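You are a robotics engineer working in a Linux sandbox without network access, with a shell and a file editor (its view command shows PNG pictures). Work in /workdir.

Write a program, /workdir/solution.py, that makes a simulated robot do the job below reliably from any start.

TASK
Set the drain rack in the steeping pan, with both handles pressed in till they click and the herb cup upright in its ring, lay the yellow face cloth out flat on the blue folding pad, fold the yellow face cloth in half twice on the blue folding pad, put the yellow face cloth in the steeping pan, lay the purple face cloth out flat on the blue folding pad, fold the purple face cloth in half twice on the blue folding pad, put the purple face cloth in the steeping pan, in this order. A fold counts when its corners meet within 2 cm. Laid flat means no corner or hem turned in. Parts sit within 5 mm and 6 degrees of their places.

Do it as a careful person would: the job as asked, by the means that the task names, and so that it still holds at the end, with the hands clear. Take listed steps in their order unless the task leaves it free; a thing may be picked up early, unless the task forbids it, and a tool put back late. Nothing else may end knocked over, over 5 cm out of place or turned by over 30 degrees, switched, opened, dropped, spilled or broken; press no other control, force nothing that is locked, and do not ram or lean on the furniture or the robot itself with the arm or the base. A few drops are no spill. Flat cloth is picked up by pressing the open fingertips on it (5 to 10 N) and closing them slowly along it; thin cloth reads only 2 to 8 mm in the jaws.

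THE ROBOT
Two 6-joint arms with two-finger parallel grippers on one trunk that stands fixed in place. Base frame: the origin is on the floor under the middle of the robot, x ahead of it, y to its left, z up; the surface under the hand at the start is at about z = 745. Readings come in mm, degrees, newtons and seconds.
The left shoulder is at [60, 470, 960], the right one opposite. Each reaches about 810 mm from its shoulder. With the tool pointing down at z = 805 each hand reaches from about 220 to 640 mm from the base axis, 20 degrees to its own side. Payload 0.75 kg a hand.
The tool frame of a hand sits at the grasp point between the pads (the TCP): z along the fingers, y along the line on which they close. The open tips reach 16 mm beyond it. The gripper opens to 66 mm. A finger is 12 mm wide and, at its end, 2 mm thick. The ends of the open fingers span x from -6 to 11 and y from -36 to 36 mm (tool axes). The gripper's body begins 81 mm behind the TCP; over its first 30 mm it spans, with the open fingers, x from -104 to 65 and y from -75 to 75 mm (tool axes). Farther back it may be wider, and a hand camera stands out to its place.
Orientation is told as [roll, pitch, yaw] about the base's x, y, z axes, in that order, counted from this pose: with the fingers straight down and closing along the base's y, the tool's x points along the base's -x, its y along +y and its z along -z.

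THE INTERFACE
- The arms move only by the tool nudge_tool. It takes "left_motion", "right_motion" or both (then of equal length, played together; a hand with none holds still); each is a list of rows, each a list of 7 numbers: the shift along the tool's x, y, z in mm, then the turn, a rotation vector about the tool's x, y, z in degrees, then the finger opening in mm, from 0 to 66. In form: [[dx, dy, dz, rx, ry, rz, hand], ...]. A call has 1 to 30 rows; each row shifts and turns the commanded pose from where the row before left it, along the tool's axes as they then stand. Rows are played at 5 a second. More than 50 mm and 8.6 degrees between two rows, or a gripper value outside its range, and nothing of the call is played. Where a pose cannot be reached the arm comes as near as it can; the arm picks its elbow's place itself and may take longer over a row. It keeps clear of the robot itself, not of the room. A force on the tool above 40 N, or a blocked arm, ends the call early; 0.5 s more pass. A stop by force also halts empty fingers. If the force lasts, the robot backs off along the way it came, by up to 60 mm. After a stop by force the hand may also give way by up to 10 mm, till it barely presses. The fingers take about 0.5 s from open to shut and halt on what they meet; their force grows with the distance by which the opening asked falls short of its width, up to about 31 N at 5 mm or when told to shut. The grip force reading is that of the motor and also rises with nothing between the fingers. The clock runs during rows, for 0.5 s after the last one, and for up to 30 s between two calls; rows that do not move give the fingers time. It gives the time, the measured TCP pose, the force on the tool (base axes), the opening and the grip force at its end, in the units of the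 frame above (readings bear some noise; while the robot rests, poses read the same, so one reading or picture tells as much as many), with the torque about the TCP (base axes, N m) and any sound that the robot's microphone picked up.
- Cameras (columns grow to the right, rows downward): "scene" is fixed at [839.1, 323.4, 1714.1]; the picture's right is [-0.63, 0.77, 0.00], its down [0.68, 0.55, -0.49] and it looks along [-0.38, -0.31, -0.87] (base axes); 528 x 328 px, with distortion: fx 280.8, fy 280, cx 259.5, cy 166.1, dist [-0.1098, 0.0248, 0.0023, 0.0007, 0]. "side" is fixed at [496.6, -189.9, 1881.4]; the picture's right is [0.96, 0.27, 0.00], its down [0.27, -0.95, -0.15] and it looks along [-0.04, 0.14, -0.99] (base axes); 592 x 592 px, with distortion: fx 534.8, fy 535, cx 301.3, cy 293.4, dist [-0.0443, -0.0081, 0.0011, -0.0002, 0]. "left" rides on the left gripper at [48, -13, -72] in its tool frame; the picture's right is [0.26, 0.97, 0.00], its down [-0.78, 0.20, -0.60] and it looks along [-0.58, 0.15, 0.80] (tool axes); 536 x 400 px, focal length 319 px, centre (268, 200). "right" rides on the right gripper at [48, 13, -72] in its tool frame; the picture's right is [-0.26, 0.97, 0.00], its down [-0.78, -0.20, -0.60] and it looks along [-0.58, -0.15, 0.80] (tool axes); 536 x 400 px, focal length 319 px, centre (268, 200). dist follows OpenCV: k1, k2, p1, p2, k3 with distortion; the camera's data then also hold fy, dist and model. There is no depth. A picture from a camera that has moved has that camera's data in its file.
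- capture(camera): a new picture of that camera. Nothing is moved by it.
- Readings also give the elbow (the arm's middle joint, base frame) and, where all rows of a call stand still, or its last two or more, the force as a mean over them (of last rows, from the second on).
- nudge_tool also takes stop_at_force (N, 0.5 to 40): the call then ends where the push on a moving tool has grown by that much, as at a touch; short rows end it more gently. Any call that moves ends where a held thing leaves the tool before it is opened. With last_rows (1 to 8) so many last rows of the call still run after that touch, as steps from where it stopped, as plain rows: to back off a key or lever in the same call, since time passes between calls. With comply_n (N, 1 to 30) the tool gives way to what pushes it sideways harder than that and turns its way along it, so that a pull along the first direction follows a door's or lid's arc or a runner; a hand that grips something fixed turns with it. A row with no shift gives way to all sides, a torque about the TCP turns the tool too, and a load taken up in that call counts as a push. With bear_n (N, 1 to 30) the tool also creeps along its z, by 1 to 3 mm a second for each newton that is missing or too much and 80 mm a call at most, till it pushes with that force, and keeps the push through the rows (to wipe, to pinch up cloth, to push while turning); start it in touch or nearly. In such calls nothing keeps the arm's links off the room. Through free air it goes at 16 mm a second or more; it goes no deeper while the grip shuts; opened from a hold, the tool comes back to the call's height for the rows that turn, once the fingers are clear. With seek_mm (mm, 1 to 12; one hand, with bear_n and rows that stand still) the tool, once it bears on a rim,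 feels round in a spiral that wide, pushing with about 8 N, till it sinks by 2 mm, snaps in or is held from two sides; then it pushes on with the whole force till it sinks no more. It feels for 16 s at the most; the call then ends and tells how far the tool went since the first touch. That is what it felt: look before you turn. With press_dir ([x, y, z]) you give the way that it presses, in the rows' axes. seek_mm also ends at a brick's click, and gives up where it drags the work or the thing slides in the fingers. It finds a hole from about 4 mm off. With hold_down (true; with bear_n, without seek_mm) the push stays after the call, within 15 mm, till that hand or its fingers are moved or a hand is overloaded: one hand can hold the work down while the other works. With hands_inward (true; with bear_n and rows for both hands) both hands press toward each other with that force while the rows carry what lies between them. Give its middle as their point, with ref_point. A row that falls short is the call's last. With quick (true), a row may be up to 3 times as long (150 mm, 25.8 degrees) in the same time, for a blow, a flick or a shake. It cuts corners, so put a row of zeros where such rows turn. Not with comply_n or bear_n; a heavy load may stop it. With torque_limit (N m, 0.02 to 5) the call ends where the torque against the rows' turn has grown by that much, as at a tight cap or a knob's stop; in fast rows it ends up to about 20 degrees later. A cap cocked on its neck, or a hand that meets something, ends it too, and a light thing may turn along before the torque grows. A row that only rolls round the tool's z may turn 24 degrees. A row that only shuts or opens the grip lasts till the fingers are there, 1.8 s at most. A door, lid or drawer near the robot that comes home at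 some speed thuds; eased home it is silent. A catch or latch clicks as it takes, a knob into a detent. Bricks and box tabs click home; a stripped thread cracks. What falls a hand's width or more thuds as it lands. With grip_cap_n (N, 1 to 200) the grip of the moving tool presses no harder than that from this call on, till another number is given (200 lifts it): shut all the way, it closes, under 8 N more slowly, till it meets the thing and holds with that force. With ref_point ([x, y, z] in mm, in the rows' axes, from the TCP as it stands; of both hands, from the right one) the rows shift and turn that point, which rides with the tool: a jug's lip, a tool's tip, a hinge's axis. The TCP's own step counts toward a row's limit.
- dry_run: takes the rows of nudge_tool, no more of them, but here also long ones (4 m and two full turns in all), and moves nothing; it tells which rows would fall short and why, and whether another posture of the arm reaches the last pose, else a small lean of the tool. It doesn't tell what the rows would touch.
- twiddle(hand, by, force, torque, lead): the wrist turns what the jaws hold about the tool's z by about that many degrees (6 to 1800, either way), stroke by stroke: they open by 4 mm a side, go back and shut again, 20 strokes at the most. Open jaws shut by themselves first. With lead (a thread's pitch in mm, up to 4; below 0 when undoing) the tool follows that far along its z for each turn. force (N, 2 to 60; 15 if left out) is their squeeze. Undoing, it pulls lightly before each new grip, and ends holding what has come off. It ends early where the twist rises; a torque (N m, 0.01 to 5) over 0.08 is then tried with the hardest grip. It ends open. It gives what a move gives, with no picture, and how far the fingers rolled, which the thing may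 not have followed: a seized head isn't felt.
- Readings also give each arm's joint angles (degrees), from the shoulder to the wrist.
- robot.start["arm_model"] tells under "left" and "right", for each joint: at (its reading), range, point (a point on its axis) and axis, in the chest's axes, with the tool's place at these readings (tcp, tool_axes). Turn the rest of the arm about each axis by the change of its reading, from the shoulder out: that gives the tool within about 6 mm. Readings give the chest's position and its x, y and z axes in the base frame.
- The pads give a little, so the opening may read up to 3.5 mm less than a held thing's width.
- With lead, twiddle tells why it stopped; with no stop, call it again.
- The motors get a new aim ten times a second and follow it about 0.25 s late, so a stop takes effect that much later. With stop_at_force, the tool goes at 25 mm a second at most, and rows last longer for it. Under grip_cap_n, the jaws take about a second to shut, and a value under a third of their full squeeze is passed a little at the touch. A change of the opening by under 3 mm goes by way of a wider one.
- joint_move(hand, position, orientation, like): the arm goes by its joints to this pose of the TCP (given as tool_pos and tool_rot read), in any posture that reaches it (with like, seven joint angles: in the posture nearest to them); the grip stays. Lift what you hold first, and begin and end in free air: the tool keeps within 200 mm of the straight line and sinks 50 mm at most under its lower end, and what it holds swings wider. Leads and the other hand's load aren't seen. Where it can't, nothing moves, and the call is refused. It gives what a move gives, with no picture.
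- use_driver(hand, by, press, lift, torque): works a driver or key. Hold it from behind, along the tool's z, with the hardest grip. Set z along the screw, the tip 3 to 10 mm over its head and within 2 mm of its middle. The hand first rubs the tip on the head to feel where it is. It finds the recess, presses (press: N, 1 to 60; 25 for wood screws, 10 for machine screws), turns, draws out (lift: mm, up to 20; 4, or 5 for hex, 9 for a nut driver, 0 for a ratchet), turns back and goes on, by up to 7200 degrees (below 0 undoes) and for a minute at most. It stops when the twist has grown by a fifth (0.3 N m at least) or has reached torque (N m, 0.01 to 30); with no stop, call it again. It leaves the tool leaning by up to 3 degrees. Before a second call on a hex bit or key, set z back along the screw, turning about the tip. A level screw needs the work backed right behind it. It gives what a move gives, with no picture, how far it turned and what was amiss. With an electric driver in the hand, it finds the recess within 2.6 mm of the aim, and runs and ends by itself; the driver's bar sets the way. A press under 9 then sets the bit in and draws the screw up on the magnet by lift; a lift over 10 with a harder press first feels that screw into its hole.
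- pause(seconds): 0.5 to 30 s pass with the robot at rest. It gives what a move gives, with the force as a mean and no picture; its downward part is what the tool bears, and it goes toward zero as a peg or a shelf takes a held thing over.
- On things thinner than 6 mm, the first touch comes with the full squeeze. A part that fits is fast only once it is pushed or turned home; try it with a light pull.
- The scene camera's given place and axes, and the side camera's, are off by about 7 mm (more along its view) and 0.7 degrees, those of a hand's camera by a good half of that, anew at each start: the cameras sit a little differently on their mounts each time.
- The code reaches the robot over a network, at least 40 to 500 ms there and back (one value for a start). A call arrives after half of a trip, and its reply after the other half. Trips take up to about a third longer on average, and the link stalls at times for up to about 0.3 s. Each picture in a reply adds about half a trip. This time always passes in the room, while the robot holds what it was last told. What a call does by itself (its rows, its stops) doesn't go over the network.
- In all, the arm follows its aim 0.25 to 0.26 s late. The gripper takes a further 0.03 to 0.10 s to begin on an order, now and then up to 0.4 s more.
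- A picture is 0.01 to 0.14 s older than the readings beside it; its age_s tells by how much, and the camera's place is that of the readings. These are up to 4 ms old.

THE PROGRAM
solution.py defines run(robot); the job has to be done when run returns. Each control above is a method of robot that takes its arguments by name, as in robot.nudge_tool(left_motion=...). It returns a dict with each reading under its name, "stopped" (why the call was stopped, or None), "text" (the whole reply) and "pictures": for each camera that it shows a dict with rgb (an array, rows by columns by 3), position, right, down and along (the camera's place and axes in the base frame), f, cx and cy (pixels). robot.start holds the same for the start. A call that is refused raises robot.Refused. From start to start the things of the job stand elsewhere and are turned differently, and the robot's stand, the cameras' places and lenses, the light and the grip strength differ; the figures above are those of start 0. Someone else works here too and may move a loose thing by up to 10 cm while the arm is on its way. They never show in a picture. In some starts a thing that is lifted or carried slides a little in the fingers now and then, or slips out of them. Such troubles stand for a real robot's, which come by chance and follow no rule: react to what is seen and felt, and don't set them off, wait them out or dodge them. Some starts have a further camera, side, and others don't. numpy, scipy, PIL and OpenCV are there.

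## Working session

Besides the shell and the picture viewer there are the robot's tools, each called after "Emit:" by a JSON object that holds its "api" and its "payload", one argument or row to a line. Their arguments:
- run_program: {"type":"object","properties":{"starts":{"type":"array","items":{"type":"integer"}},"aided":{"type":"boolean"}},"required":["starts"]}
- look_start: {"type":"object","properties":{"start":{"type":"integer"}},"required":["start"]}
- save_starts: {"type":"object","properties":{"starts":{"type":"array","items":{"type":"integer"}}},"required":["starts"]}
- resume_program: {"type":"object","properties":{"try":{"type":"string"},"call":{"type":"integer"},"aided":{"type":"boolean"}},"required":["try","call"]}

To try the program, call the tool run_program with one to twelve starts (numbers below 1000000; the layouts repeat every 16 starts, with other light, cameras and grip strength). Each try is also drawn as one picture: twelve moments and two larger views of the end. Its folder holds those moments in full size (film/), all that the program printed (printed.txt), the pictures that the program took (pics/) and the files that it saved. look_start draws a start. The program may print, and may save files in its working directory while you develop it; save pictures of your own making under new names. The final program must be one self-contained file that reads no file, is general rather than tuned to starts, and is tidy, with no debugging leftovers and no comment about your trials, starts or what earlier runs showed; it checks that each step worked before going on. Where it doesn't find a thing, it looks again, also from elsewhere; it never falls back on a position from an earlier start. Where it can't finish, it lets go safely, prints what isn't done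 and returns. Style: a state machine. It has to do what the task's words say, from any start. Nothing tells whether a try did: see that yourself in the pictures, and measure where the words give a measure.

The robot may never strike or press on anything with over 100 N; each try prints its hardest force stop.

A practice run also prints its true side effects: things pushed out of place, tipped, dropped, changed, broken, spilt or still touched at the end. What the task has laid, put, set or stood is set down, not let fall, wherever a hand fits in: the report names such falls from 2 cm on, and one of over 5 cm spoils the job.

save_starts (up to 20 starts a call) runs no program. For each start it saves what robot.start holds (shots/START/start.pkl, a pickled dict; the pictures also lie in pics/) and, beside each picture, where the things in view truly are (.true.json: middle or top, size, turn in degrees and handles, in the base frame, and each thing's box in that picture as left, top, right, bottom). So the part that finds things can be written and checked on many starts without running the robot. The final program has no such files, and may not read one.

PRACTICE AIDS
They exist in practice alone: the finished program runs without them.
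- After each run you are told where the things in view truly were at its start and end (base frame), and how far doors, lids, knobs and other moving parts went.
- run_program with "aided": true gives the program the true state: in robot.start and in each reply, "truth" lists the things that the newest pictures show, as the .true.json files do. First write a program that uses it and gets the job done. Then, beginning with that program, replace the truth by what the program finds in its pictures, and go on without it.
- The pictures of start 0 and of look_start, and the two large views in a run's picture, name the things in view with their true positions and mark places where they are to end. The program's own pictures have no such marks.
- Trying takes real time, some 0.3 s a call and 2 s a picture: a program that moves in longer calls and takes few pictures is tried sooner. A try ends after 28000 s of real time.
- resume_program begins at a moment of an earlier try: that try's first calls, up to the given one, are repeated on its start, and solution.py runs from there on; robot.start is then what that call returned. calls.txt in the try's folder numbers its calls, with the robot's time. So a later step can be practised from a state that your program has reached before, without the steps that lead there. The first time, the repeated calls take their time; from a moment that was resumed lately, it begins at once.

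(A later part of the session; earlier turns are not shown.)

```bash
cd /workdir; cat src/40_calib.py src/45_parts.py src/50_grasp.py
```

```text
# ---------------------------------------------------------------- calibration

CALIBRATION_VIEWS = ((380, 10, 0, 0), (230, 0, 0, -65), (390, 45, 60, 0), (390, 15, 60, 60), (390, 45, -35, 60), (300, 42, -65, 30))


def fingertip_pixels(hand, pictures):
    """Where the two open fingertips end in a hand's pictures, or None without a bright ground behind them."""
    bright = np.max([picture.rgb[..., :2].mean(2) for picture in pictures], 0).astype(np.float32)
    tips = []
    for side in (-1, 1):
        u, v = pictures[0].project(FINGER_TIP * (1, side, 1), hand.mount).round().astype(int)
        crop = cv2.resize(bright[v - 45:v + 45, u - 45:u + 45], None, fx=4, fy=4)
        low, high = np.percentile(crop, [8, 90])
        if high < 1.6 * low:
            return None
        rows, columns = np.nonzero(largest(crop < low + 0.3 * (high - low)))
        lead = -0.45 * side * columns - 0.9 * rows
        foremost = lead > lead.max() - 1.5
        tips.append((vec(columns[foremost].mean(), rows[foremost].mean()) + 0.5) / 4 + (u - 45.5, v - 45.5))
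    return np.array(tips)


def fit_arms(hands, sights, tips):
    """Both arms' errors that best explain the sights, and the misfit that is left.

    A sight is (hand, picture, rack as seen from the camera, number of the rack's place).
    """
    size = len(ERROR_SPREAD)
    guesses = {}
    for _, picture, seen, place in sights:
        guess = picture.pose @ seen
        guesses.setdefault(place, Pose(vec(*guess.p[:2], PAD_Z), turn(UP * bearing(guess.R[:, 0]))))
    both_tips = FINGER_TIP * np.array([[1, -1, 1], [1, 1, 1]])
    known = {}

    def racks_seen(hand, errors):
        key = (hand.side, errors.tobytes())
        if key not in known:
            mount = true_mount(hand.mount, errors)
            known[key] = {index: true_tool(hand.shoulder, picture.reading, errors) @ mount @ seen
                          for index, (who, picture, seen, _) in enumerate(sights) if who is hand}
        return known[key]

    def misfits(x):
        errors = dict(zip(hands, x[:2 * size].reshape(2, size)))
        changes = x[2 * size:].reshape(-1, 6)
        racks = {place: guess @ Pose(change[:3], turn(change[3:])) for (place, guess), change in zip(guesses.items(), changes)}
        found = [racks_seen(hand, errors[hand])[index] for index, (hand, *_) in enumerate(sights)]
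        wanted = [racks[sight[3]] for sight in sights]
        parts = [np.array([a.p - b.p for a, b in zip(found, wanted)]) / 0.4,
                 rotvec(np.array([a.R @ b.R.T for a, b in zip(found, wanted)])) / 0.1,
                 changes / vec(200, 200, 1.0, 0.5, 0.5, 30)]
        parts += [(sights[0][1].project(both_tips, true_mount(hand.mount, errors[hand])) - pixels) / 1.5
                  for hand, pixels in tips.items()]
        parts += [errors[hand] / ERROR_SPREAD for hand in hands]
        return np.concatenate([part.ravel() for part in parts])

    start = np.zeros(2 * size + 6 * len(guesses))
    fit = least_squares(misfits, start, method="lm", max_nfev=6 * (len(start) + 1), ftol=1e-3)
    misses = np.linalg.norm(fit.fun[:6 * len(sights)].reshape(2, -1, 3), axis=(0, 2))
    return 2 * fit.cost, dict(zip(hands, fit.x[:2 * size].reshape(2, size))), misses


def calibrate(hands, sights):
    """Set the arms' errors from sights of the rack, which may have been moved once; False if they don't agree."""
    tips = {hand: fingertip_pixels(hand, [picture for who, picture, _ in sights if who is hand]) for hand in hands}
    tips = {hand: pixels for hand, pixels in tips.items() if pixels is not None}
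    best = fit_arms(hands, [sight + (0,) for sight in sights], tips)
    if best[0] > 250:
        worst = int(np.argmax(best[2]))
        trials = [[sight + (0,) for index, sight in enumerate(sights) if index != worst]]
        trials += [[sight + (index >= moved,) for index, sight in enumerate(sights)] for moved in range(1, len(sights))]
        for trial in trials:
            best = min(best, fit_arms(hands, trial, tips), key=lambda fit: fit[0])
            if best[0] < 150:
                break
    if best[0] > 600:
        return False
    for hand in hands:
        hand.errors = best[1][hand]
    for hand, picture, _ in sights:
        picture.tool = true_tool(hand.shoulder, picture.reading, hand.errors)
        picture.pose = picture.tool @ true_mount(hand.mount, hand.errors)
    return True


def parked(hand):
    """A pose high at the hand's own side, clear of the pad and of the cameras' views."""
    point = vec(300, hand.sign * 330, 1060)
    return Pose(point, hand.aim(point, 15))


def gather_sights(body, hand, rack):
    """Look at the rack from several sides; gives the sights and the rack's last pose."""
    sights = []
    for distance, lean, toward, twist in CALIBRATION_VIEWS:
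        target = vec(*rack.p[:2], PAD_Z + PLATE_Z)
        body.go(hand, hand.viewpoint(target, distance, lean, -hand.sign * toward, -hand.sign * twist), speed=200, spin=36)
        picture = body.look(hand)
        seen = locate_rack(picture, PAD_Z)
        if seen is not None:
            rack = turned_like(seen, rack)
            sights.append((hand, picture, picture.pose.inverse() @ rack))
    return sights, rack


# ---------------------------------------------------------------- seeing the handles, the cup and the pan

HANDLE_LENGTH, CUP_HEIGHT = 67.0, 58.0
KNOB = ((0.0, 8.8), (-0.4, 10.6), (-1.4, 12.2), (-3.0, 13.3), (-4.9, 13.6), (-16.5, 13.6))
CUP = ((0.0, 18.0), (-CUP_HEIGHT, 18.0))
FINGER_OUTLINE = np.array([(x, y + flare, z) for x in (-8, 13) for y, z, flare in
                           ((-1, 19, 0), (4, 19, 0), (-1, -55, 0), (4, -55, 62))])


def finger_mask(picture):
    """The pixels of a hand's picture that its own fingers cover."""
    mask = np.zeros(picture.rgb.shape[:2], np.uint8)
    for side in (-1, 1):
        points = picture.tool.apply((FINGER_OUTLINE + vec(0, picture.opening / 2, 0)) * (1, side, 1))
        cv2.fillConvexPoly(mask, cv2.convexHull(np.clip(picture.project(points), -3000, 3000).astype(np.int32)), 1)
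    return mask > 0


def darkness(picture):
    return -np.log(cv2.GaussianBlur(picture.rgb.max(2).astype(np.float32), (0, 0), 0.7) + 8)


def blackness(picture):
    """Darkness that does not count where it has the colour of a cloth or of the cup."""
    smooth = cv2.GaussianBlur(picture.rgb, (0, 0), 1.0)
    coloured = np.max([likeness(smooth, colour) for colour in ("yellow", "purple", "green")], 0) > 0.2
    return np.where(coloured, np.minimum(darkness(picture), -4.8), darkness(picture))


def greenness(picture):
    return 0.3 * likeness(cv2.GaussianBlur(picture.rgb, (0, 0), 0.7), "green")


def outline(picture, points, count=32):
    """Pixels round the convex outline of these points, and the outward normals there."""
    normals = circle(np.zeros(3), 1, count)[:, :2]
    pixels = picture.project(points)
    return pixels[np.argmax(pixels @ normals.T, 0)], normals


def fit_round(pictures, field, profile, pose, reach):
    """The pose of a round thing's top, shifted along its axes by up to reach to fit its outline; also how well it does."""
    fields = [np.where(finger_mask(picture), np.nan, field(picture)) for picture in pictures]
    shape = np.vstack([circle(UP * z, radius, 48) for z, radius in profile])
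    reach = vec(*reach)
    for span, step, gap in ((reach, 1.2, 2.0), (np.minimum(reach, 1.6), 0.4, 1.0), (np.minimum(reach, 0.6), 0.2, 0.7)):
        grid = np.meshgrid(*[step * np.arange(-round(far / step), round(far / step) + 1) for far in span])
        tops, scores = pose.apply(np.stack(grid, -1).reshape(-1, 3)), 0
        for picture, values in zip(pictures, fields):
            pixels, normals = outline(picture, pose.apply(shape))
            distances = (np.vstack([pose.p, tops]) - 8 * pose.R[:, 2] - picture.pose.p) @ picture.pose.R[:, 2]
            pixels = (pixels - picture.project(pose.p)) * (distances[0] / distances[1:, None, None]) + picture.project(tops)[:, None]
            across = max(gap * picture.K[0, 0] / distances[0], 1.2) * normals
            contrast = sample(values, pixels - across) - sample(values, pixels + across)
            scores = scores + np.nan_to_num(np.tanh(contrast / 0.5)).mean(1) / len(pictures)
        pose = Pose(tops[np.argmax(scores)], pose.R)
    return pose, float(scores.max())


BENCH = Chart(vec(490, -220), vec(260, 480), 2.0)
RIM_Z = 795.0
RIM_INNER, RIM_OUTER = vec(107.0, 147.0), vec(115.5, 155.5)


def level_view(picture, field, chart, z):
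    return sample(np.where(finger_mask(picture), np.nan, field(picture)), picture.project(chart.points(z)))


def moved(image, shift):
    """The image's values at each cell plus a shift in cells."""
    return cv2.warpAffine(image, np.array([[1, 0, shift[0]], [0, 1, shift[1]]], float), image.shape[::-1],
                          flags=cv2.INTER_LINEAR | cv2.WARP_INVERSE_MAP, borderValue=np.nan)


def spot_uprights(pictures, field, radius, z, count):
    """The places on the bench where the pictures agree best on a round thing at this height, with scores."""
    total, views = np.zeros(BENCH.xy.shape[:2]), np.zeros(BENCH.xy.shape[:2])
    for picture in pictures:
        view = level_view(picture, field, BENCH, z)
        rings = np.array([np.tanh((moved(view, way * (radius - 3)) - moved(view, way * (radius + 7))) / 0.3)
                          for way in circle(np.zeros(3), 1 / BENCH.step, 16)])
        seen = np.isfinite(rings).sum(0) >= 14
        rings = np.nan_to_num(rings)
        total += seen * np.minimum(rings[:8], rings[8:]).mean(0)
        views += seen
    score = total / (views + 0.3)
    found = []
    for _ in range(count):
        cell = np.unravel_index(np.argmax(score), score.shape)
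        found.append((vec(*BENCH.xy[cell], z), float(score[cell])))
        score[np.linalg.norm(BENCH.xy - BENCH.xy[cell], axis=2) < 25] = -1
    return found


def spot_pan(pictures):
    """The pan's rough pose, from the light band of its rim, and how clearly that shows."""
    total, views = np.zeros(BENCH.xy.shape[:2], np.float32), np.zeros(BENCH.xy.shape[:2], np.float32)
    for picture in pictures:
        view = -level_view(picture, darkness, BENCH, RIM_Z)
        ridges = np.array([view - np.maximum(moved(view, way), moved(view, -way)) for way in circle(np.zeros(3), 3.5, 8)[:4]])
        total += np.nan_to_num(np.tanh(np.maximum(ridges.max(0), 0) / 0.1))
        views += np.isfinite(ridges).all(0)
    band = total / (views + 0.5)
    band -= cv2.GaussianBlur(band, (0, 0), 6)
    rim = rectangle((RIM_INNER + RIM_OUTER) / 2, step=2, corner=15)[0]
    ranked = []
    for yaw in np.arange(0, 180, 2.0):
        kernel = np.zeros((201, 201), np.float32)
        cells = (100 + rim @ turn(UP * yaw).T / BENCH.step).round().astype(int)
        kernel[cells[:, 1], cells[:, 0]] = 1
        _, score, _, cell = cv2.minMaxLoc(cv2.filter2D(band, -1, kernel / kernel.sum(), borderType=cv2.BORDER_CONSTANT))
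        ranked.append((score, yaw, cell))
    score, yaw, cell = max(ranked)
    return Pose(vec(*BENCH.place(cell), PAD_Z), turn(UP * yaw)), score


def fit_pan(pictures, pan, reach=6.0):
    """The pan's pose, with its origin on its floor, from both edges of its rim; also how clearly they show."""
    inner, outward = rectangle(RIM_INNER, RIM_Z - PAD_Z, 6, 15)
    outer = inner + outward * (RIM_OUTER - RIM_INNER)[0]
    offsets = np.arange(-reach - 8, reach + 8.1, 0.25)
    for _ in range(2):
        gains = np.zeros((len(inner), len(offsets)))
        for picture in pictures:
            light = -np.where(finger_mask(picture), np.nan, darkness(picture))
            facing = ((inner - pan.inverse().apply(picture.pose.p)) * outward).sum(1) > 30
            for edge, sign in ((inner, facing[:, None]), (outer, facing[:, None] - 1.0)):
                line = sample(light, picture.project(pan.apply(edge[:, None] + offsets[:, None] * outward[:, None])))
                gains[:, 4:-4] += np.nan_to_num(np.tanh(sign * (line[:, 8:] - line[:, :-8]) / 0.2))
        lever = np.column_stack([outward[:, :2], np.cross(inner, outward)[:, 2] / 150])
        best = np.zeros(3)
        for span in (reach, reach / 5):
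            trials = best + np.stack(np.meshgrid(*[np.linspace(-span, span, 13)] * 3), -1).reshape(-1, 3)
            columns = np.clip((trials @ lever.T - offsets[0]) / 0.25, 0, len(offsets) - 1).round().astype(int)
            scores = gains[np.arange(len(inner)), columns].mean(1)
            best = trials[np.argmax(scores)]
        pan = pan @ Pose(vec(*best[:2], 0), turn(UP * math.degrees(best[2] / 150)))
    return pan, float(scores.max()) / len(pictures)


# ---------------------------------------------------------------- choosing a grasp

PADS = vec(2.5, 0.0, 6.5)
HAND_BODY = np.array([(x, y, -81) for x in (-104, -60, 0, 65) for y in (-75, -35, 0, 35, 75)]
                     + [(x, y, -62) for x in (35, 65) for y in (-35, 0, 35)], float)
FINGER_BODY = np.array([(x * widen, flare * part, z) for x in (-6, 11) for part in (0, 0.5, 1)
                        for z, flare, widen in ((17, 3, 1), (8, 10, 1.1), (0, 17, 1.2), (-15, 28, 1.5), (-40, 40, 2))])


def gripping(point, R):
    return Pose(point - R @ PADS, R)


def clearance(pose, opening, posts):
    """The least distance of the hand from the table and from posts given as (x, y, top, radius)."""
    fingers = FINGER_BODY + vec(0, opening / 2, 0)
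    points = pose.apply(np.vstack([HAND_BODY, fingers, fingers * (1, -1, 1)]))
    posts = np.reshape(posts, (-1, 4))
    gaps = np.maximum(np.linalg.norm(points[:, None, :2] - posts[:, :2], axis=2) - posts[:, 3], points[:, 2:] - posts[:, 2])
    return min(gaps.min(initial=99), points[:, 2].min() - PAD_Z - PLATE_Z)


def merit(hand, pose, opening, posts, rise=30.0):
    """How well a pose suits: clear of things, within reach also a little higher, and not twisted far."""
    margin = min(hand.margin(pose), hand.margin(pose.shifted(UP * rise)))
    twist = abs(wrap(bearing(np.cross(pose.R[:, 1], UP)) - bearing(pose.p - hand.shoulder)))
    room = clearance(pose, opening, posts)
    return min(room, 14) + 3 * min(room - 4, 0) + 4 * min(margin, 0) - 0.04 * twist


def best_azimuth(hand, point, lean, opening, posts):
    outward = bearing(point - hand.shoulder)
    return max((merit(hand, gripping(point, tilted(azimuth, lean)), opening, posts), azimuth)
               for azimuth in outward + np.arange(-120, 121, 10.0))


def plan_transfer(hand, source, target, opening, posts):
    """One lean and two azimuths for taking an upright thing at one place and setting it at another."""
    plans = []
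    for lean in range(0, 51, 5):
        (first, take), (second, put) = (best_azimuth(hand, point, lean, opening, posts) for point in (source, target))
        plans.append((first + second - 0.2 * lean, lean, take, put))
    return max(plans)[1:]
```

```bash
cd /workdir; cat src/60_assembly.py exp/hook.py exp/e5.py ex.sh lg
```

```text
# ---------------------------------------------------------------- the rack, its handles and the cup

PIN_LENGTH, RING_DEPTH = 18.0, 12.0
SEATED_TOP = UP * (HANDLE_LENGTH - PIN_LENGTH)
KNOB_MIDDLE = UP * -9.0
PECKS = np.array([(0, 0), (2, 0), (-2, 0), (0, 2), (0, -2), (4, 0), (-4, 0), (3, 2), (-3, -2), (3, -2), (-3, 2),
                  (6, 0), (-6, 0)]) @ np.eye(2, 3)
DIP = ((9, 4, -5, -10, 52), (9, 4, -5, -10, 31), (9, 4, 2, -10, 30), (9, 2, 1.5, -8, 18), (9, 0, 0, 3, 12),
       (3, 0, 0, 2, 6), (0, 0, 0, 0, -3))
SURVEY_POINTS = ((330, -500), (330, -330), (350, -170), (370, 0), (520, -200), (520, -500))


class Setback(Exception):
    """A step did not work; the state machine looks again and retries."""


class Part:
    """What the hand needs to know of an upright round part."""

    def __init__(self, name, field, profile, length, width, grip_below):
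        self.name, self.field, self.profile = name, field, profile
        self.length, self.width, self.grip_below = length, width, grip_below


HANDLE = Part("handle", blackness, KNOB, HANDLE_LENGTH, 28.0, 9.0)
HERB_CUP = Part("herb cup", greenness, CUP, CUP_HEIGHT, 36.0, 10.0)


class Assembly:
    """Sets the rack in the pan and fits its parts, all with the right hand."""

    def __init__(self, body, rack):
        self.body, self.hand = body, body.right
        self.rack, self.pan, self.cup, self.knobs = rack, None, None, []
        self.seated = [False, False]
        self.ring_votes, self.taken_at = [], None

    def see_rack(self, picture, trust=5.0):
        seen = locate_rack(picture, self.rack.p[2], self.rack, trust)
        if seen is not None:
            self.rack = turned_like(seen, self.rack)
            self.ring_votes.append([ring_relief(picture, pose) for pose in (self.rack, self.rack @ HALF_TURN)])
        return seen is not None

    def ring(self):
        here, there = np.nanmedian(np.vstack([self.ring_votes, np.zeros(2)]), 0)
        return (self.rack if here > there else self.rack @ HALF_TURN).apply(RING)

    def seat_of(self, index):
        return self.rack.apply(SOCKETS[index] + SEATED_TOP)

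    def rack_in_pan(self):
        if self.pan is None:
            return False
        return norm((self.rack.p - self.pan.p)[:2]) < 12 and self.rack.p[2] < PAD_Z + 4 and self.rack.R[2, 2] > 0.9994

    def posts(self, *but):
        """Everything that stands up from the bench, except at the places given."""
        posts = [(*top, 14) for top in self.knobs + [self.seat_of(i) for i in (0, 1) if self.seated[i]]]
        posts += [(*self.rack.apply(socket), 11) for socket in SOCKETS]
        posts += [(*self.cup, 18)] if self.cup is not None else []
        posts = [post for post in posts if all(norm(post[:2] - place[:2]) > 15 for place in but)]
        return posts + [(*point, 5) for point in self.pan.apply(rectangle(RIM_INNER + 4, RIM_Z - PAD_Z, 8)[0])]

    def view(self, point, distance=340.0, lean=-10.0, twist=0.0):
        hand = self.hand
        if hand.pose.p[2] < 900:
            self.body.go(hand, hand.pose.shifted(UP * (910 - hand.pose.p[2])), ease=False)
        self.body.go(hand, hand.viewpoint(point, distance, lean, 0, twist), speed=200, spin=36)
        return self.body.look(hand)

    def survey(self, shift=vec(0, 0)):
        """Look over the bench for the rack, the pan, the cup and the loose handles."""
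        pictures = [self.view(vec(*(shift + point), 790)) for point in SURVEY_POINTS]
        if not any([self.see_rack(picture) for picture in pictures]):
            raise Setback("the rack was not seen")
        pan, clearness = spot_pan(pictures)
        if clearness < 0.25:
            raise Setback("the pan was not seen")
        self.pan = fit_pan(pictures, pan)[0]
        (cup, score), = spot_uprights(pictures, greenness, 18, 797, 1)
        self.cup = vec(*cup[:2], TABLE_Z + CUP_HEIGHT) if score > 0.35 else None
        self.knobs = [vec(*place[:2], TABLE_Z + HANDLE_LENGTH + 2)
                      for place, score in spot_uprights(pictures, blackness, 14, 805, 5)
                      if score > 0.45 and (np.abs(self.rack.inverse().apply(place)[:2]) > RACK_HALF).any()]
        self.knobs = self.knobs[:self.seated.count(False)]

    def take(self, part, top, target):
        """Pick a part up for a place; gives its top's pose in the hand, and the tool's axes for that place."""
        body, hand, opening = self.body, self.hand, part.width + 22
        posts, below = self.posts(top, target), UP * part.grip_below
        pictures = [self.view(top, 210, -18)]
        place, score = fit_round(pictures, part.field, part.profile, Pose(top, np.eye(3)), (12, 12, 0))
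        if score < 0.3:
            raise Setback(f"the {part.name} is no longer where it was seen")
        lean, take, put = plan_transfer(hand, place.p - below, target - below, opening, posts)
        R = tilted(take, lean)
        body.go(hand, gripping(place.p + UP * 60, R), gripping(place.p + UP * 28, R), opening=opening, speed=130)
        for stage in range(2):
            pictures.append(body.look(hand))
            place = fit_round(pictures, part.field, part.profile, place, (3, 3, 3 - stage))[0]
            if fit_round(pictures[-1:], part.field, part.profile, place, (1, 1, 0))[1] < 0.2:
                raise Setback(f"the {part.name} was moved")
            if stage == 0:
                body.go(hand, gripping(place.p - below, R), speed=60)
                body.settle({hand: gripping(place.p - below, R)})
        body.grip([hand], 0, 1.0)
        if abs(hand.opening - part.width + 1.5) > 4:
            raise Setback(f"the {part.name} was missed")
        self.taken_at = hand.pose
        held = hand.pose.inverse() @ Pose(place.p, turn(UP * take))
        held.p[1] = 0
        return held, tilted(put, lean)

    def carry(self, part, *poses, **options):
        """Move with a part in the hand; a stop by force is tried once more, since a stretched arm reads its own friction."""
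        stopped = self.body.go(self.hand, *poses, **options)
        if stopped and self.hand.opening > part.width - 7 and "left the tool" not in stopped:
            ahead = int(np.argmin([norm(pose.p - self.hand.pose.p) for pose in poses]))
            stopped = self.body.go(self.hand, *poses[ahead:], **dict(options, speed=50, spin=14))
        if stopped or self.hand.opening < part.width - 7:
            raise Setback(f"the {part.name} slipped or met something")

    def let_go(self):
        """After a setback: put back what the hand still holds, open, and rise."""
        body, hand = self.body, self.hand
        if self.taken_at is not None:
            body.grip([hand], 0, 0.4)
            if hand.opening > 15:
                high = max(hand.pose.p[2], self.taken_at.p[2] + 85)
                body.go(hand, *[Pose(vec(*pose.p[:2], high), pose.R) for pose in (hand.pose, self.taken_at)], speed=100)
                body.go(hand, self.taken_at, speed=50, free=False)
        self.release(max(hand.opening, 28))

    def release(self, width):
        self.taken_at = None
        self.body.grip([self.hand], width + 20, 0.6)
        self.body.go(self.hand, self.hand.pose.shifted(UP * 60), speed=100)

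    def insert(self, part, top, mouth, depth, press):
        """Take a part and set its foot so deep into an opening of the rack; press is how far the command may lead."""
        body, hand = self.body, self.hand
        held, R = self.take(part, top, mouth() + UP * (part.length - depth))

        def over(height, aside=np.zeros(3)):
            return Pose(mouth() + UP * (part.length + height) + aside - R @ held.p, R)

        def sinks(aside):
            for height in np.arange(-5, -depth + 2, -4):
                body.go(hand, over(height, aside), speed=20, free=False, ease=False)
                if hand.pose.p[2] > hand.goal.p[2] + 3:
                    return False
            return True

        clear = RIM_Z + 30 - mouth()[2]
        self.carry(part, hand.pose.shifted(UP * (over(clear).p[2] - hand.pose.p[2])), over(clear), speed=130)
        for _ in range(3):
            before, picture = mouth(), body.look(hand)
            self.see_rack(picture)
            if norm(mouth() - before) < 8:
                break
            self.carry(part, over(clear))
        seen = hand.pose.inverse() @ fit_round([picture], part.field, part.profile, hand.pose @ held, (4, 0, 7))[0]
        if norm(np.cross(seen.p - held.p, unit(held.p - hand.mount.p))) > 1.0:
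            held = seen
        body.heard = ""
        for aside in PECKS @ (R @ held.R).T:
            self.carry(part, over(6, aside), speed=60)
            body.settle({hand: over(6, aside)})
            if sinks(aside):
                break
        else:
            raise Setback(f"the {part.name} did not find its hole")
        for lead in np.arange(min(press, 6), press + 1, 4):
            body.go(hand, over(-depth - lead, aside), speed=25, free=False, ease=False)
            if "snap" in body.heard:
                break
        body.go(hand, hand.pose, free=False)
        self.release(part.width)

    def press_on(self, top):
        """Push a knob down with the shut fingertips."""
        body, hand = self.body, self.hand
        R = hand.pose.R
        body.go(hand, Pose(top + UP * 15 - R @ TIP_MIDDLE, R), opening=0)
        for lead in (8, 14, 19):
            body.go(hand, Pose(top - UP * lead - R @ TIP_MIDDLE, R), speed=25, free=False, ease=False)
            if "snap" in body.heard:
                break
        body.go(hand, hand.pose.shifted(UP * 70), opening=OPEN)

    def fit_handle(self):
        if not self.knobs:
            raise Setback("no loose handle was seen")
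        index = min((i for i in (0, 1) if not self.seated[i]), key=lambda i: norm(self.seat_of(i) - self.hand.shoulder))
        self.knobs.sort(key=lambda top: norm(top - self.rack.p))
        self.insert(HANDLE, self.knobs.pop(0), lambda: self.rack.apply(SOCKETS[index]), PIN_LENGTH, 18)
        if "snap" not in self.body.heard:
            self.press_on(self.seat_of(index))
        if "snap" not in self.body.heard:
            raise Setback("the handle did not click")
        self.seated[index] = True

    def fit_cup(self):
        if self.cup is None:
            raise Setback("the herb cup was not seen")
        self.insert(HERB_CUP, self.cup, self.ring, RING_DEPTH, 2)
        self.cup = self.ring() + UP * (CUP_HEIGHT - RING_DEPTH)

    def plan_carry(self, index):
        """A grasp on a seated handle that closes along the rack, in the rack's frame, and the rack's pose in the pan."""
        hand, knob = self.hand, SOCKETS[index] + SEATED_TOP + KNOB_MIDDLE
        posts = self.posts(self.seat_of(index))
        plans = []
        for home in (self.pan, self.pan @ HALF_TURN):
            for azimuth in (0, 180):
                for skew in (-10, 0, 10):
                    for lean in range(-10, 56, 5):
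                        grasp = gripping(knob, tilted(azimuth + skew, lean))
                        score = merit(hand, self.rack @ grasp, 48, posts, 10) + merit(hand, home @ grasp, 48, posts, 90)
                        plans.append((score - 0.1 * abs(lean) - 0.5 * abs(skew), len(plans), grasp, home))
        return max(plans)[2:]

    def set_rack(self):
        """Carry the rack by one handle, and dip it into the pan far corner first."""
        body, hand, index = self.body, self.hand, self.seated.index(True)
        views = [self.view(self.pan.apply(vec(0, along, 40)), 330, -20, twist) for along, twist in ((-50, 20), (50, -20))]
        self.pan, clearness = fit_pan(views, self.pan)
        if clearness < 0.2:
            raise Setback("the pan is no longer where it was seen")
        if not self.see_rack(self.view((self.rack.p + self.seat_of(index)) / 2, 300, 0)):
            raise Setback("the rack is no longer where it was seen")
        grasp, home = self.plan_carry(index)
        body.go(hand, (self.rack @ grasp).shifted(UP * 100), (self.rack @ grasp).shifted(UP * 30), opening=48)
        knob, score = fit_round([body.look(hand)], blackness, KNOB, Pose(self.seat_of(index), self.rack.R), (5, 5, 0))
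        if score < 0.3:
            raise Setback("the rack was moved")
        self.rack = self.rack.shifted(knob.p - self.seat_of(index))
        body.go(hand, self.rack @ grasp, speed=60)
        body.settle({hand: self.rack @ grasp})
        body.grip([hand], 0, 1.0)
        self.taken_at, grasp = hand.pose, self.rack.inverse() @ hand.pose
        level = Pose(vec(*self.rack.p[:2], PAD_Z + 85), turn(UP * bearing(self.rack.R[:, 0])))
        self.carry(HANDLE, level @ grasp, home.shifted(UP * 85) @ grasp, speed=110, spin=26)
        self.rack = hand.pose @ grasp.inverse()
        knob = self.seat_of(index)
        if self.see_rack(body.look(hand), trust=100) and norm(self.seat_of(index) - knob) < 9:
            self.rack = self.rack.shifted((knob - self.seat_of(index)) * (0.5, 0.5, 1))
            grasp = self.rack.inverse() @ hand.pose
        far, way = 1 - 2 * index, []
        corner = vec(RACK_HALF[0], far * RACK_HALF[1], 6)
        for pitch, roll, aside, ahead, height in DIP:
            R = turn([-far * pitch, 0, 0]) @ turn([0, roll, 0])
            way.append(home @ Pose(corner + vec(aside, far * ahead, height) - R @ corner, R) @ grasp)
        self.carry(HANDLE, way[0], speed=70, spin=14)
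        self.carry(HANDLE, *way[1:], speed=30, spin=7, free=False, ease=False)
        self.rack = hand.pose @ grasp.inverse()
        self.release(HANDLE.width)
        if not self.see_rack(self.view(self.rack.p, 300, -15)) or not self.rack_in_pan():
            raise Setback("the rack does not sit in the pan")
        self.pan = self.rack

import pickle, time, json, os, sys
_LOG=open('dev.log','w',buffering=1)
def say(*a):
    print(*[np.round(x,1).tolist() if isinstance(x,(np.ndarray,float,np.floating)) else x for x in a],file=_LOG)
class Spy:
    def __init__(self,robot):
        self._r=robot; self.start=robot.start; self.Refused=robot.Refused; self.n=0; self.last=robot.start; self.t0=time.time()
    def __getattr__(self,name):
        def f(**kw):
            r=getattr(self._r,name)(**kw); self.n+=1
            if 'clock' in r: self.last=r
            self.truth=r.get('truth',getattr(self,'truth',None))
            extra=[l for l in r['text'].split('\n') if not l.startswith(('left_','right_','chest','clock','right joints','left joints','taken','stops so far'))]
            if extra or r.get('stopped'): say('   #',self.n,name,r.get('clock'),r.get('stopped'),extra)
            return r
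        return f
_look=Body.look; _np=[0]
def _look2(self,source,tag=''):
    p=_look(self,source); _np[0]+=1; p.n=self.robot.n
    os.makedirs('P',exist_ok=True)
    d=dict(rgb=cv2.imencode('.png',p.rgb)[1],p=p.pose.p,R=p.pose.R,K=p.K,dist=p.dist,cam=source if isinstance(source,str) else source.side,tag=tag or getattr(self,'tag',''),truth=self.robot.truth,
           hands={h.side:dict(p=h.pose.p,R=h.pose.R,rp=h.reading.p,rR=h.reading.R,opening=h.opening,errors=h.errors,mp=h.mount.p,mR=h.mount.R) for h in self.hands},clock=self.robot.last['clock'],real=time.time()-self.robot.t0)
    pickle.dump(d,open('P/%04d.pkl'%self.robot.n,'wb'))
    return p
Body.look=_look2
def things(b,name): return [t for t in (b.robot.truth or b.robot.start['truth']) if t['name']==name]
def show(b,h,tag=''):
    say(f'[{b.robot.n}] t={b.robot.last["clock"]} real={time.time()-b.robot.t0:.0f}',tag,h.side,'pos',h.pose.p,'err',h.pose.p-h.goal.p,'F',h.force,'open',h.opening,'ff',b.robot.last[h.side+'_finger_force'])
def full_calib(b):
    for h in b.hands: b.reset(h,parked(h))
    rack=Pose(rough_pad(b.look('scene')),np.eye(3)); S=[]
    for h in (b.right,b.left):
        s,rack=gather_sights(b,h,rack); S+=s; b.go(h,parked(h),speed=200,spin=36)
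    t=time.time(); ok=calibrate(b.hands,S); rack=S[-1][1].pose@S[-1][2]; say('calib',ok,len(S),time.time()-t,rack.p,rotvec(rack.R))
    rel=np.array([[ring_relief(p,p.pose@r),ring_relief(p,p.pose@r@HALF_TURN)] for _,p,r in S]); say((rel*100).round().T)
    for h in b.hands: say(h.errors)
    b.sights=S
    return rack if np.nanmedian(rel[:,0])>np.nanmedian(rel[:,1]) else rack@HALF_TURN
def cloth(b,k):
    return sorted(things(b,'face cloth'),key=lambda t:t['centre'][0])[k]
def tip_pose(point,R): return Pose(point-R@TIP_MIDDLE,R)
def brief(b,names=('drain rack','lifting handle','herb cup','steeping pan')):
    say('   T',' | '.join(f"{t['name'][:6]} {[int(x) for x in t['centre']]} y{t['yaw']:.0f} t{t['tilt']}" for t in (b.robot.truth or []) if t['name'] in names))
def traced(cls,*names):
    for n in names:
        def mk(f,n):
            def g(self,*a,**k):
                b=getattr(self,'body',self); old=getattr(b,'tag',''); b.tag=n; say(f'> {n} [{b.robot.n}] t={b.robot.last["clock"]} real={time.time()-b.robot.t0:.0f}')
                try: return f(self,*a,**k)
                except Setback as e: say('SETBACK',n,e); raise
                finally: b.tag=old
            return g
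        setattr(cls,n,mk(getattr(cls,n),n))
def logged(name,fmt=lambda r:r):
    f=globals()[name]
    def g(*a,**k):
        r=f(*a,**k); x=fmt(r); say('   ',name,*(x if isinstance(x,tuple) else (x,))); return r
    globals()[name]=g
def assemble(b,rack):
    A=Assembly(b,rack)
    for _,p,r in b.sights: A.see_rack(p)
    fresh=False; bad=0
    for k in range(10):
        try:
            if not fresh: A.survey(); fresh=True; say(*A.knobs,A.cup,A.pan.p)
            if not any(A.seated): A.fit_handle()
            elif not A.rack_in_pan(): A.set_rack(); say('rack',A.rack.p,rotvec(A.rack.R),'pan',A.pan.p,rotvec(A.pan.R))
            elif not all(A.seated): A.fit_handle()
            else: A.fit_cup(); break
        except Setback as e:
            fresh=False; A.let_go(); bad+=1
            if bad>2: break
    return A
traced(Assembly,'survey','fit_handle','set_rack','fit_cup','take')
logged('fit_round',lambda r:(r[0].p,r[1]*100)); logged('plan_transfer'); logged('fit_pan',lambda r:(r[0].p,bearing(r[0].R[:,0]),r[1]*100))
_go=Body.go
def _go2(self,h,*a,**k):
    r=_go(self,h,*a,**k)
    if not k.get('free',True): show(self,h)
    return r
Body.go=_go2
def run(robot):
    b=Body(Spy(robot)); rack=full_calib(b); L,R=b.left,b.right
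    A=assemble(b,rack)
    A.view(A.pan.p); brief(b)
#!/bin/bash
cat src/[1-8]*.py exp/hook.py "$@" > solution.py; python3 -m py_compile solution.py; date
#!/bin/bash
# lg RUN START FROM TO : compact log lines
grep -v "stops so far: [0-9]*, the hardest at [0-9]* N'\]$" runs/$1_start$2/dev.log | sed -n "$3,$4p" | sed -E 's/([0-9]\.[0-9])[0-9]+/\1/g; s/real=[0-9]+//; s/ right pos/ p/; s/, /,/g' | cut -c1-${5:-170}
```

```bash
cd /workdir; ./ex.sh exp/e5.py; wc -l solution.py; cat src/35_colour.py dev.py
```

```text
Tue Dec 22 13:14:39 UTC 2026
1231 solution.py


# ---------------------------------------------------------------- colours and top views

TABLE_Z, PAD_Z = 745.0, 749.0
PAD_HALF = vec(185.0, 190.0)


def tints(rgb):
    """Red over green and blue over green as logarithms, and the brightness."""
    rgb = np.asarray(rgb, np.float32) + 3
    return np.log(rgb[..., 0] / rgb[..., 1]), np.log(rgb[..., 2] / rgb[..., 1]), rgb.max(-1) - 3


def likeness(rgb, colour):
    """How surely each pixel has the colour: above zero for yes."""
    red, blue, bright = tints(rgb)
    if colour == "yellow":
        margin = np.minimum((-blue - 0.98) / 0.5, (red + 0.08) / 0.2)
    elif colour == "purple":
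        margin = np.minimum((blue - 0.25) / 0.25, (red - 0.12) / 0.25)
    elif colour == "blue":
        margin = np.minimum((blue - red - 0.12) / 0.25, np.minimum(-red - 0.1, blue + 0.12) / 0.12)
    else:
        margin = np.minimum((-red - 0.14) / 0.2, (-blue - 0.4) / 0.2)
    return np.clip(np.minimum(margin, (bright - 14) / 10), -1, 1)


class Chart:
    """A grid of level cells over a part of the table; rows go with y and columns with x."""

    def __init__(self, centre, half, step):
        self.step = step
        self.origin = np.asarray(centre[:2], float) - half
        size = (2 * np.ones(2) * half / step).astype(int) + 1
        self.xy = self.origin + step * np.dstack(np.meshgrid(np.arange(size[0]), np.arange(size[1])))

    def points(self, z):
        return np.dstack([self.xy, np.full(self.xy.shape[:2], z)])

    def view(self, picture, z):
        return sample(picture.rgb, picture.project(self.points(z)))

    def cell(self, points):
        return (np.asarray(points)[..., :2] - self.origin) / self.step

    def place(self, cells):
        return self.origin + self.step * np.asarray(cells, float)


WORKTOP = Chart(vec(545, 0), vec(325, 700), 4.0)


def largest(mask):
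    count, labels, stats, _ = cv2.connectedComponentsWithStats(mask.astype(np.uint8))
    return labels == 1 + np.argmax(stats[1:, 4]) if count > 1 else np.zeros(mask.shape, bool)


def disc(radius):
    return cv2.getStructuringElement(cv2.MORPH_ELLIPSE, (2 * int(radius) + 1,) * 2)


def opened(mask, radius):
    return cv2.morphologyEx(mask.astype(np.uint8), cv2.MORPH_OPEN, disc(radius)) > 0


def rough_pad(picture):
    """The middle of the blue patch on the worktop, or None."""
    blue = opened(likeness(np.nan_to_num(WORKTOP.view(picture, PAD_Z)), "blue") > 0.2, 2)
    blue &= WORKTOP.xy[..., 0] > 265
    patch = largest(cv2.dilate(blue.astype(np.uint8), disc(12))) & blue
    if patch.sum() * WORKTOP.step ** 2 < 15000:
        return None
    xy = WORKTOP.xy[patch]
    return np.append(np.percentile(xy, [1, 99], axis=0).mean(0), PAD_Z)
import pickle,cv2,numpy as np,glob,json,sys
exec(open('/workdir/src/10_base.py').read())
def sheet(ims,path='/workdir/tmp/a.png',cols=3,w=536,labels=None):
    out=[]
    h=max(int(round(i.shape[0]*w/i.shape[1])) for i in ims)
    h=min(h,w)
    for k,im in enumerate(ims):
        if im.ndim==2: im=cv2.cvtColor(im.astype(np.uint8),cv2.COLOR_GRAY2RGB)
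        s=min(w/im.shape[1],h/im.shape[0])
        im=cv2.resize(im,None,fx=s,fy=s,interpolation=cv2.INTER_AREA if s<1 else cv2.INTER_CUBIC)
        c=np.zeros((h,w,3),np.uint8); c[:min(h,im.shape[0]),:min(w,im.shape[1])]=im[:h,:w,::-1]
        cv2.putText(c,str(labels[k] if labels is not None else k),(4,16),0,0.5,(0,0,255),2 if w>400 else 1); out.append(c)
    while len(out)%cols: out.append(np.zeros_like(out[0]))
    cv2.imwrite(path,np.vstack([np.hstack(out[i:i+cols]) for i in range(0,len(out),cols)]))
def load(p): return pickle.load(open(glob.glob(f'/workdir/runs/{p}/log.pkl')[-1],'rb'))
def tool(r,h): return Pose(r[h+'_tool_pos'],Rotation.from_euler('xyz',r[h+'_tool_rot'],degrees=True).as_matrix()@FINGERS_DOWN)
np.set_printoptions(precision=2,suppress=True,linewidth=180)
import os
def rundir(s,k=-1): return sorted(glob.glob(f'/workdir/runs/*_start{s}'))[k] if isinstance(s,int) else glob.glob(f'/workdir/runs/{s}')[-1]
def pics(d,lo=0,hi=99999,cam=None,tag=None):
    out=[]
    for f in sorted(glob.glob(rundir(d)+'/P/*.pkl')):
        n=int(f[-8:-4])
        if not lo<=n<=hi: continue
        e=pickle.load(open(f,'rb'))
        if cam and e['cam'] not in cam or tag and tag not in e['tag']: continue
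        p=Picture.__new__(Picture); p.rgb=cv2.imdecode(e['rgb'],1); p.pose=Pose(e['p'],e['R']); p.K=e['K']; p.dist=e['dist']; p.n=n; p.e=e; p.cam=e['cam']; p.tag=e['tag']
        if p.cam in e['hands']: h=e['hands'][p.cam]; p.tool=Pose(h['p'],h['R']); p.opening=h['opening']
        out.append(p)
    return out
def showp(P,cols=3,w=400): sheet([p.rgb for p in P],cols=cols,w=w,labels=[f'{p.n} {p.cam} {p.tag}' for p in P])
```

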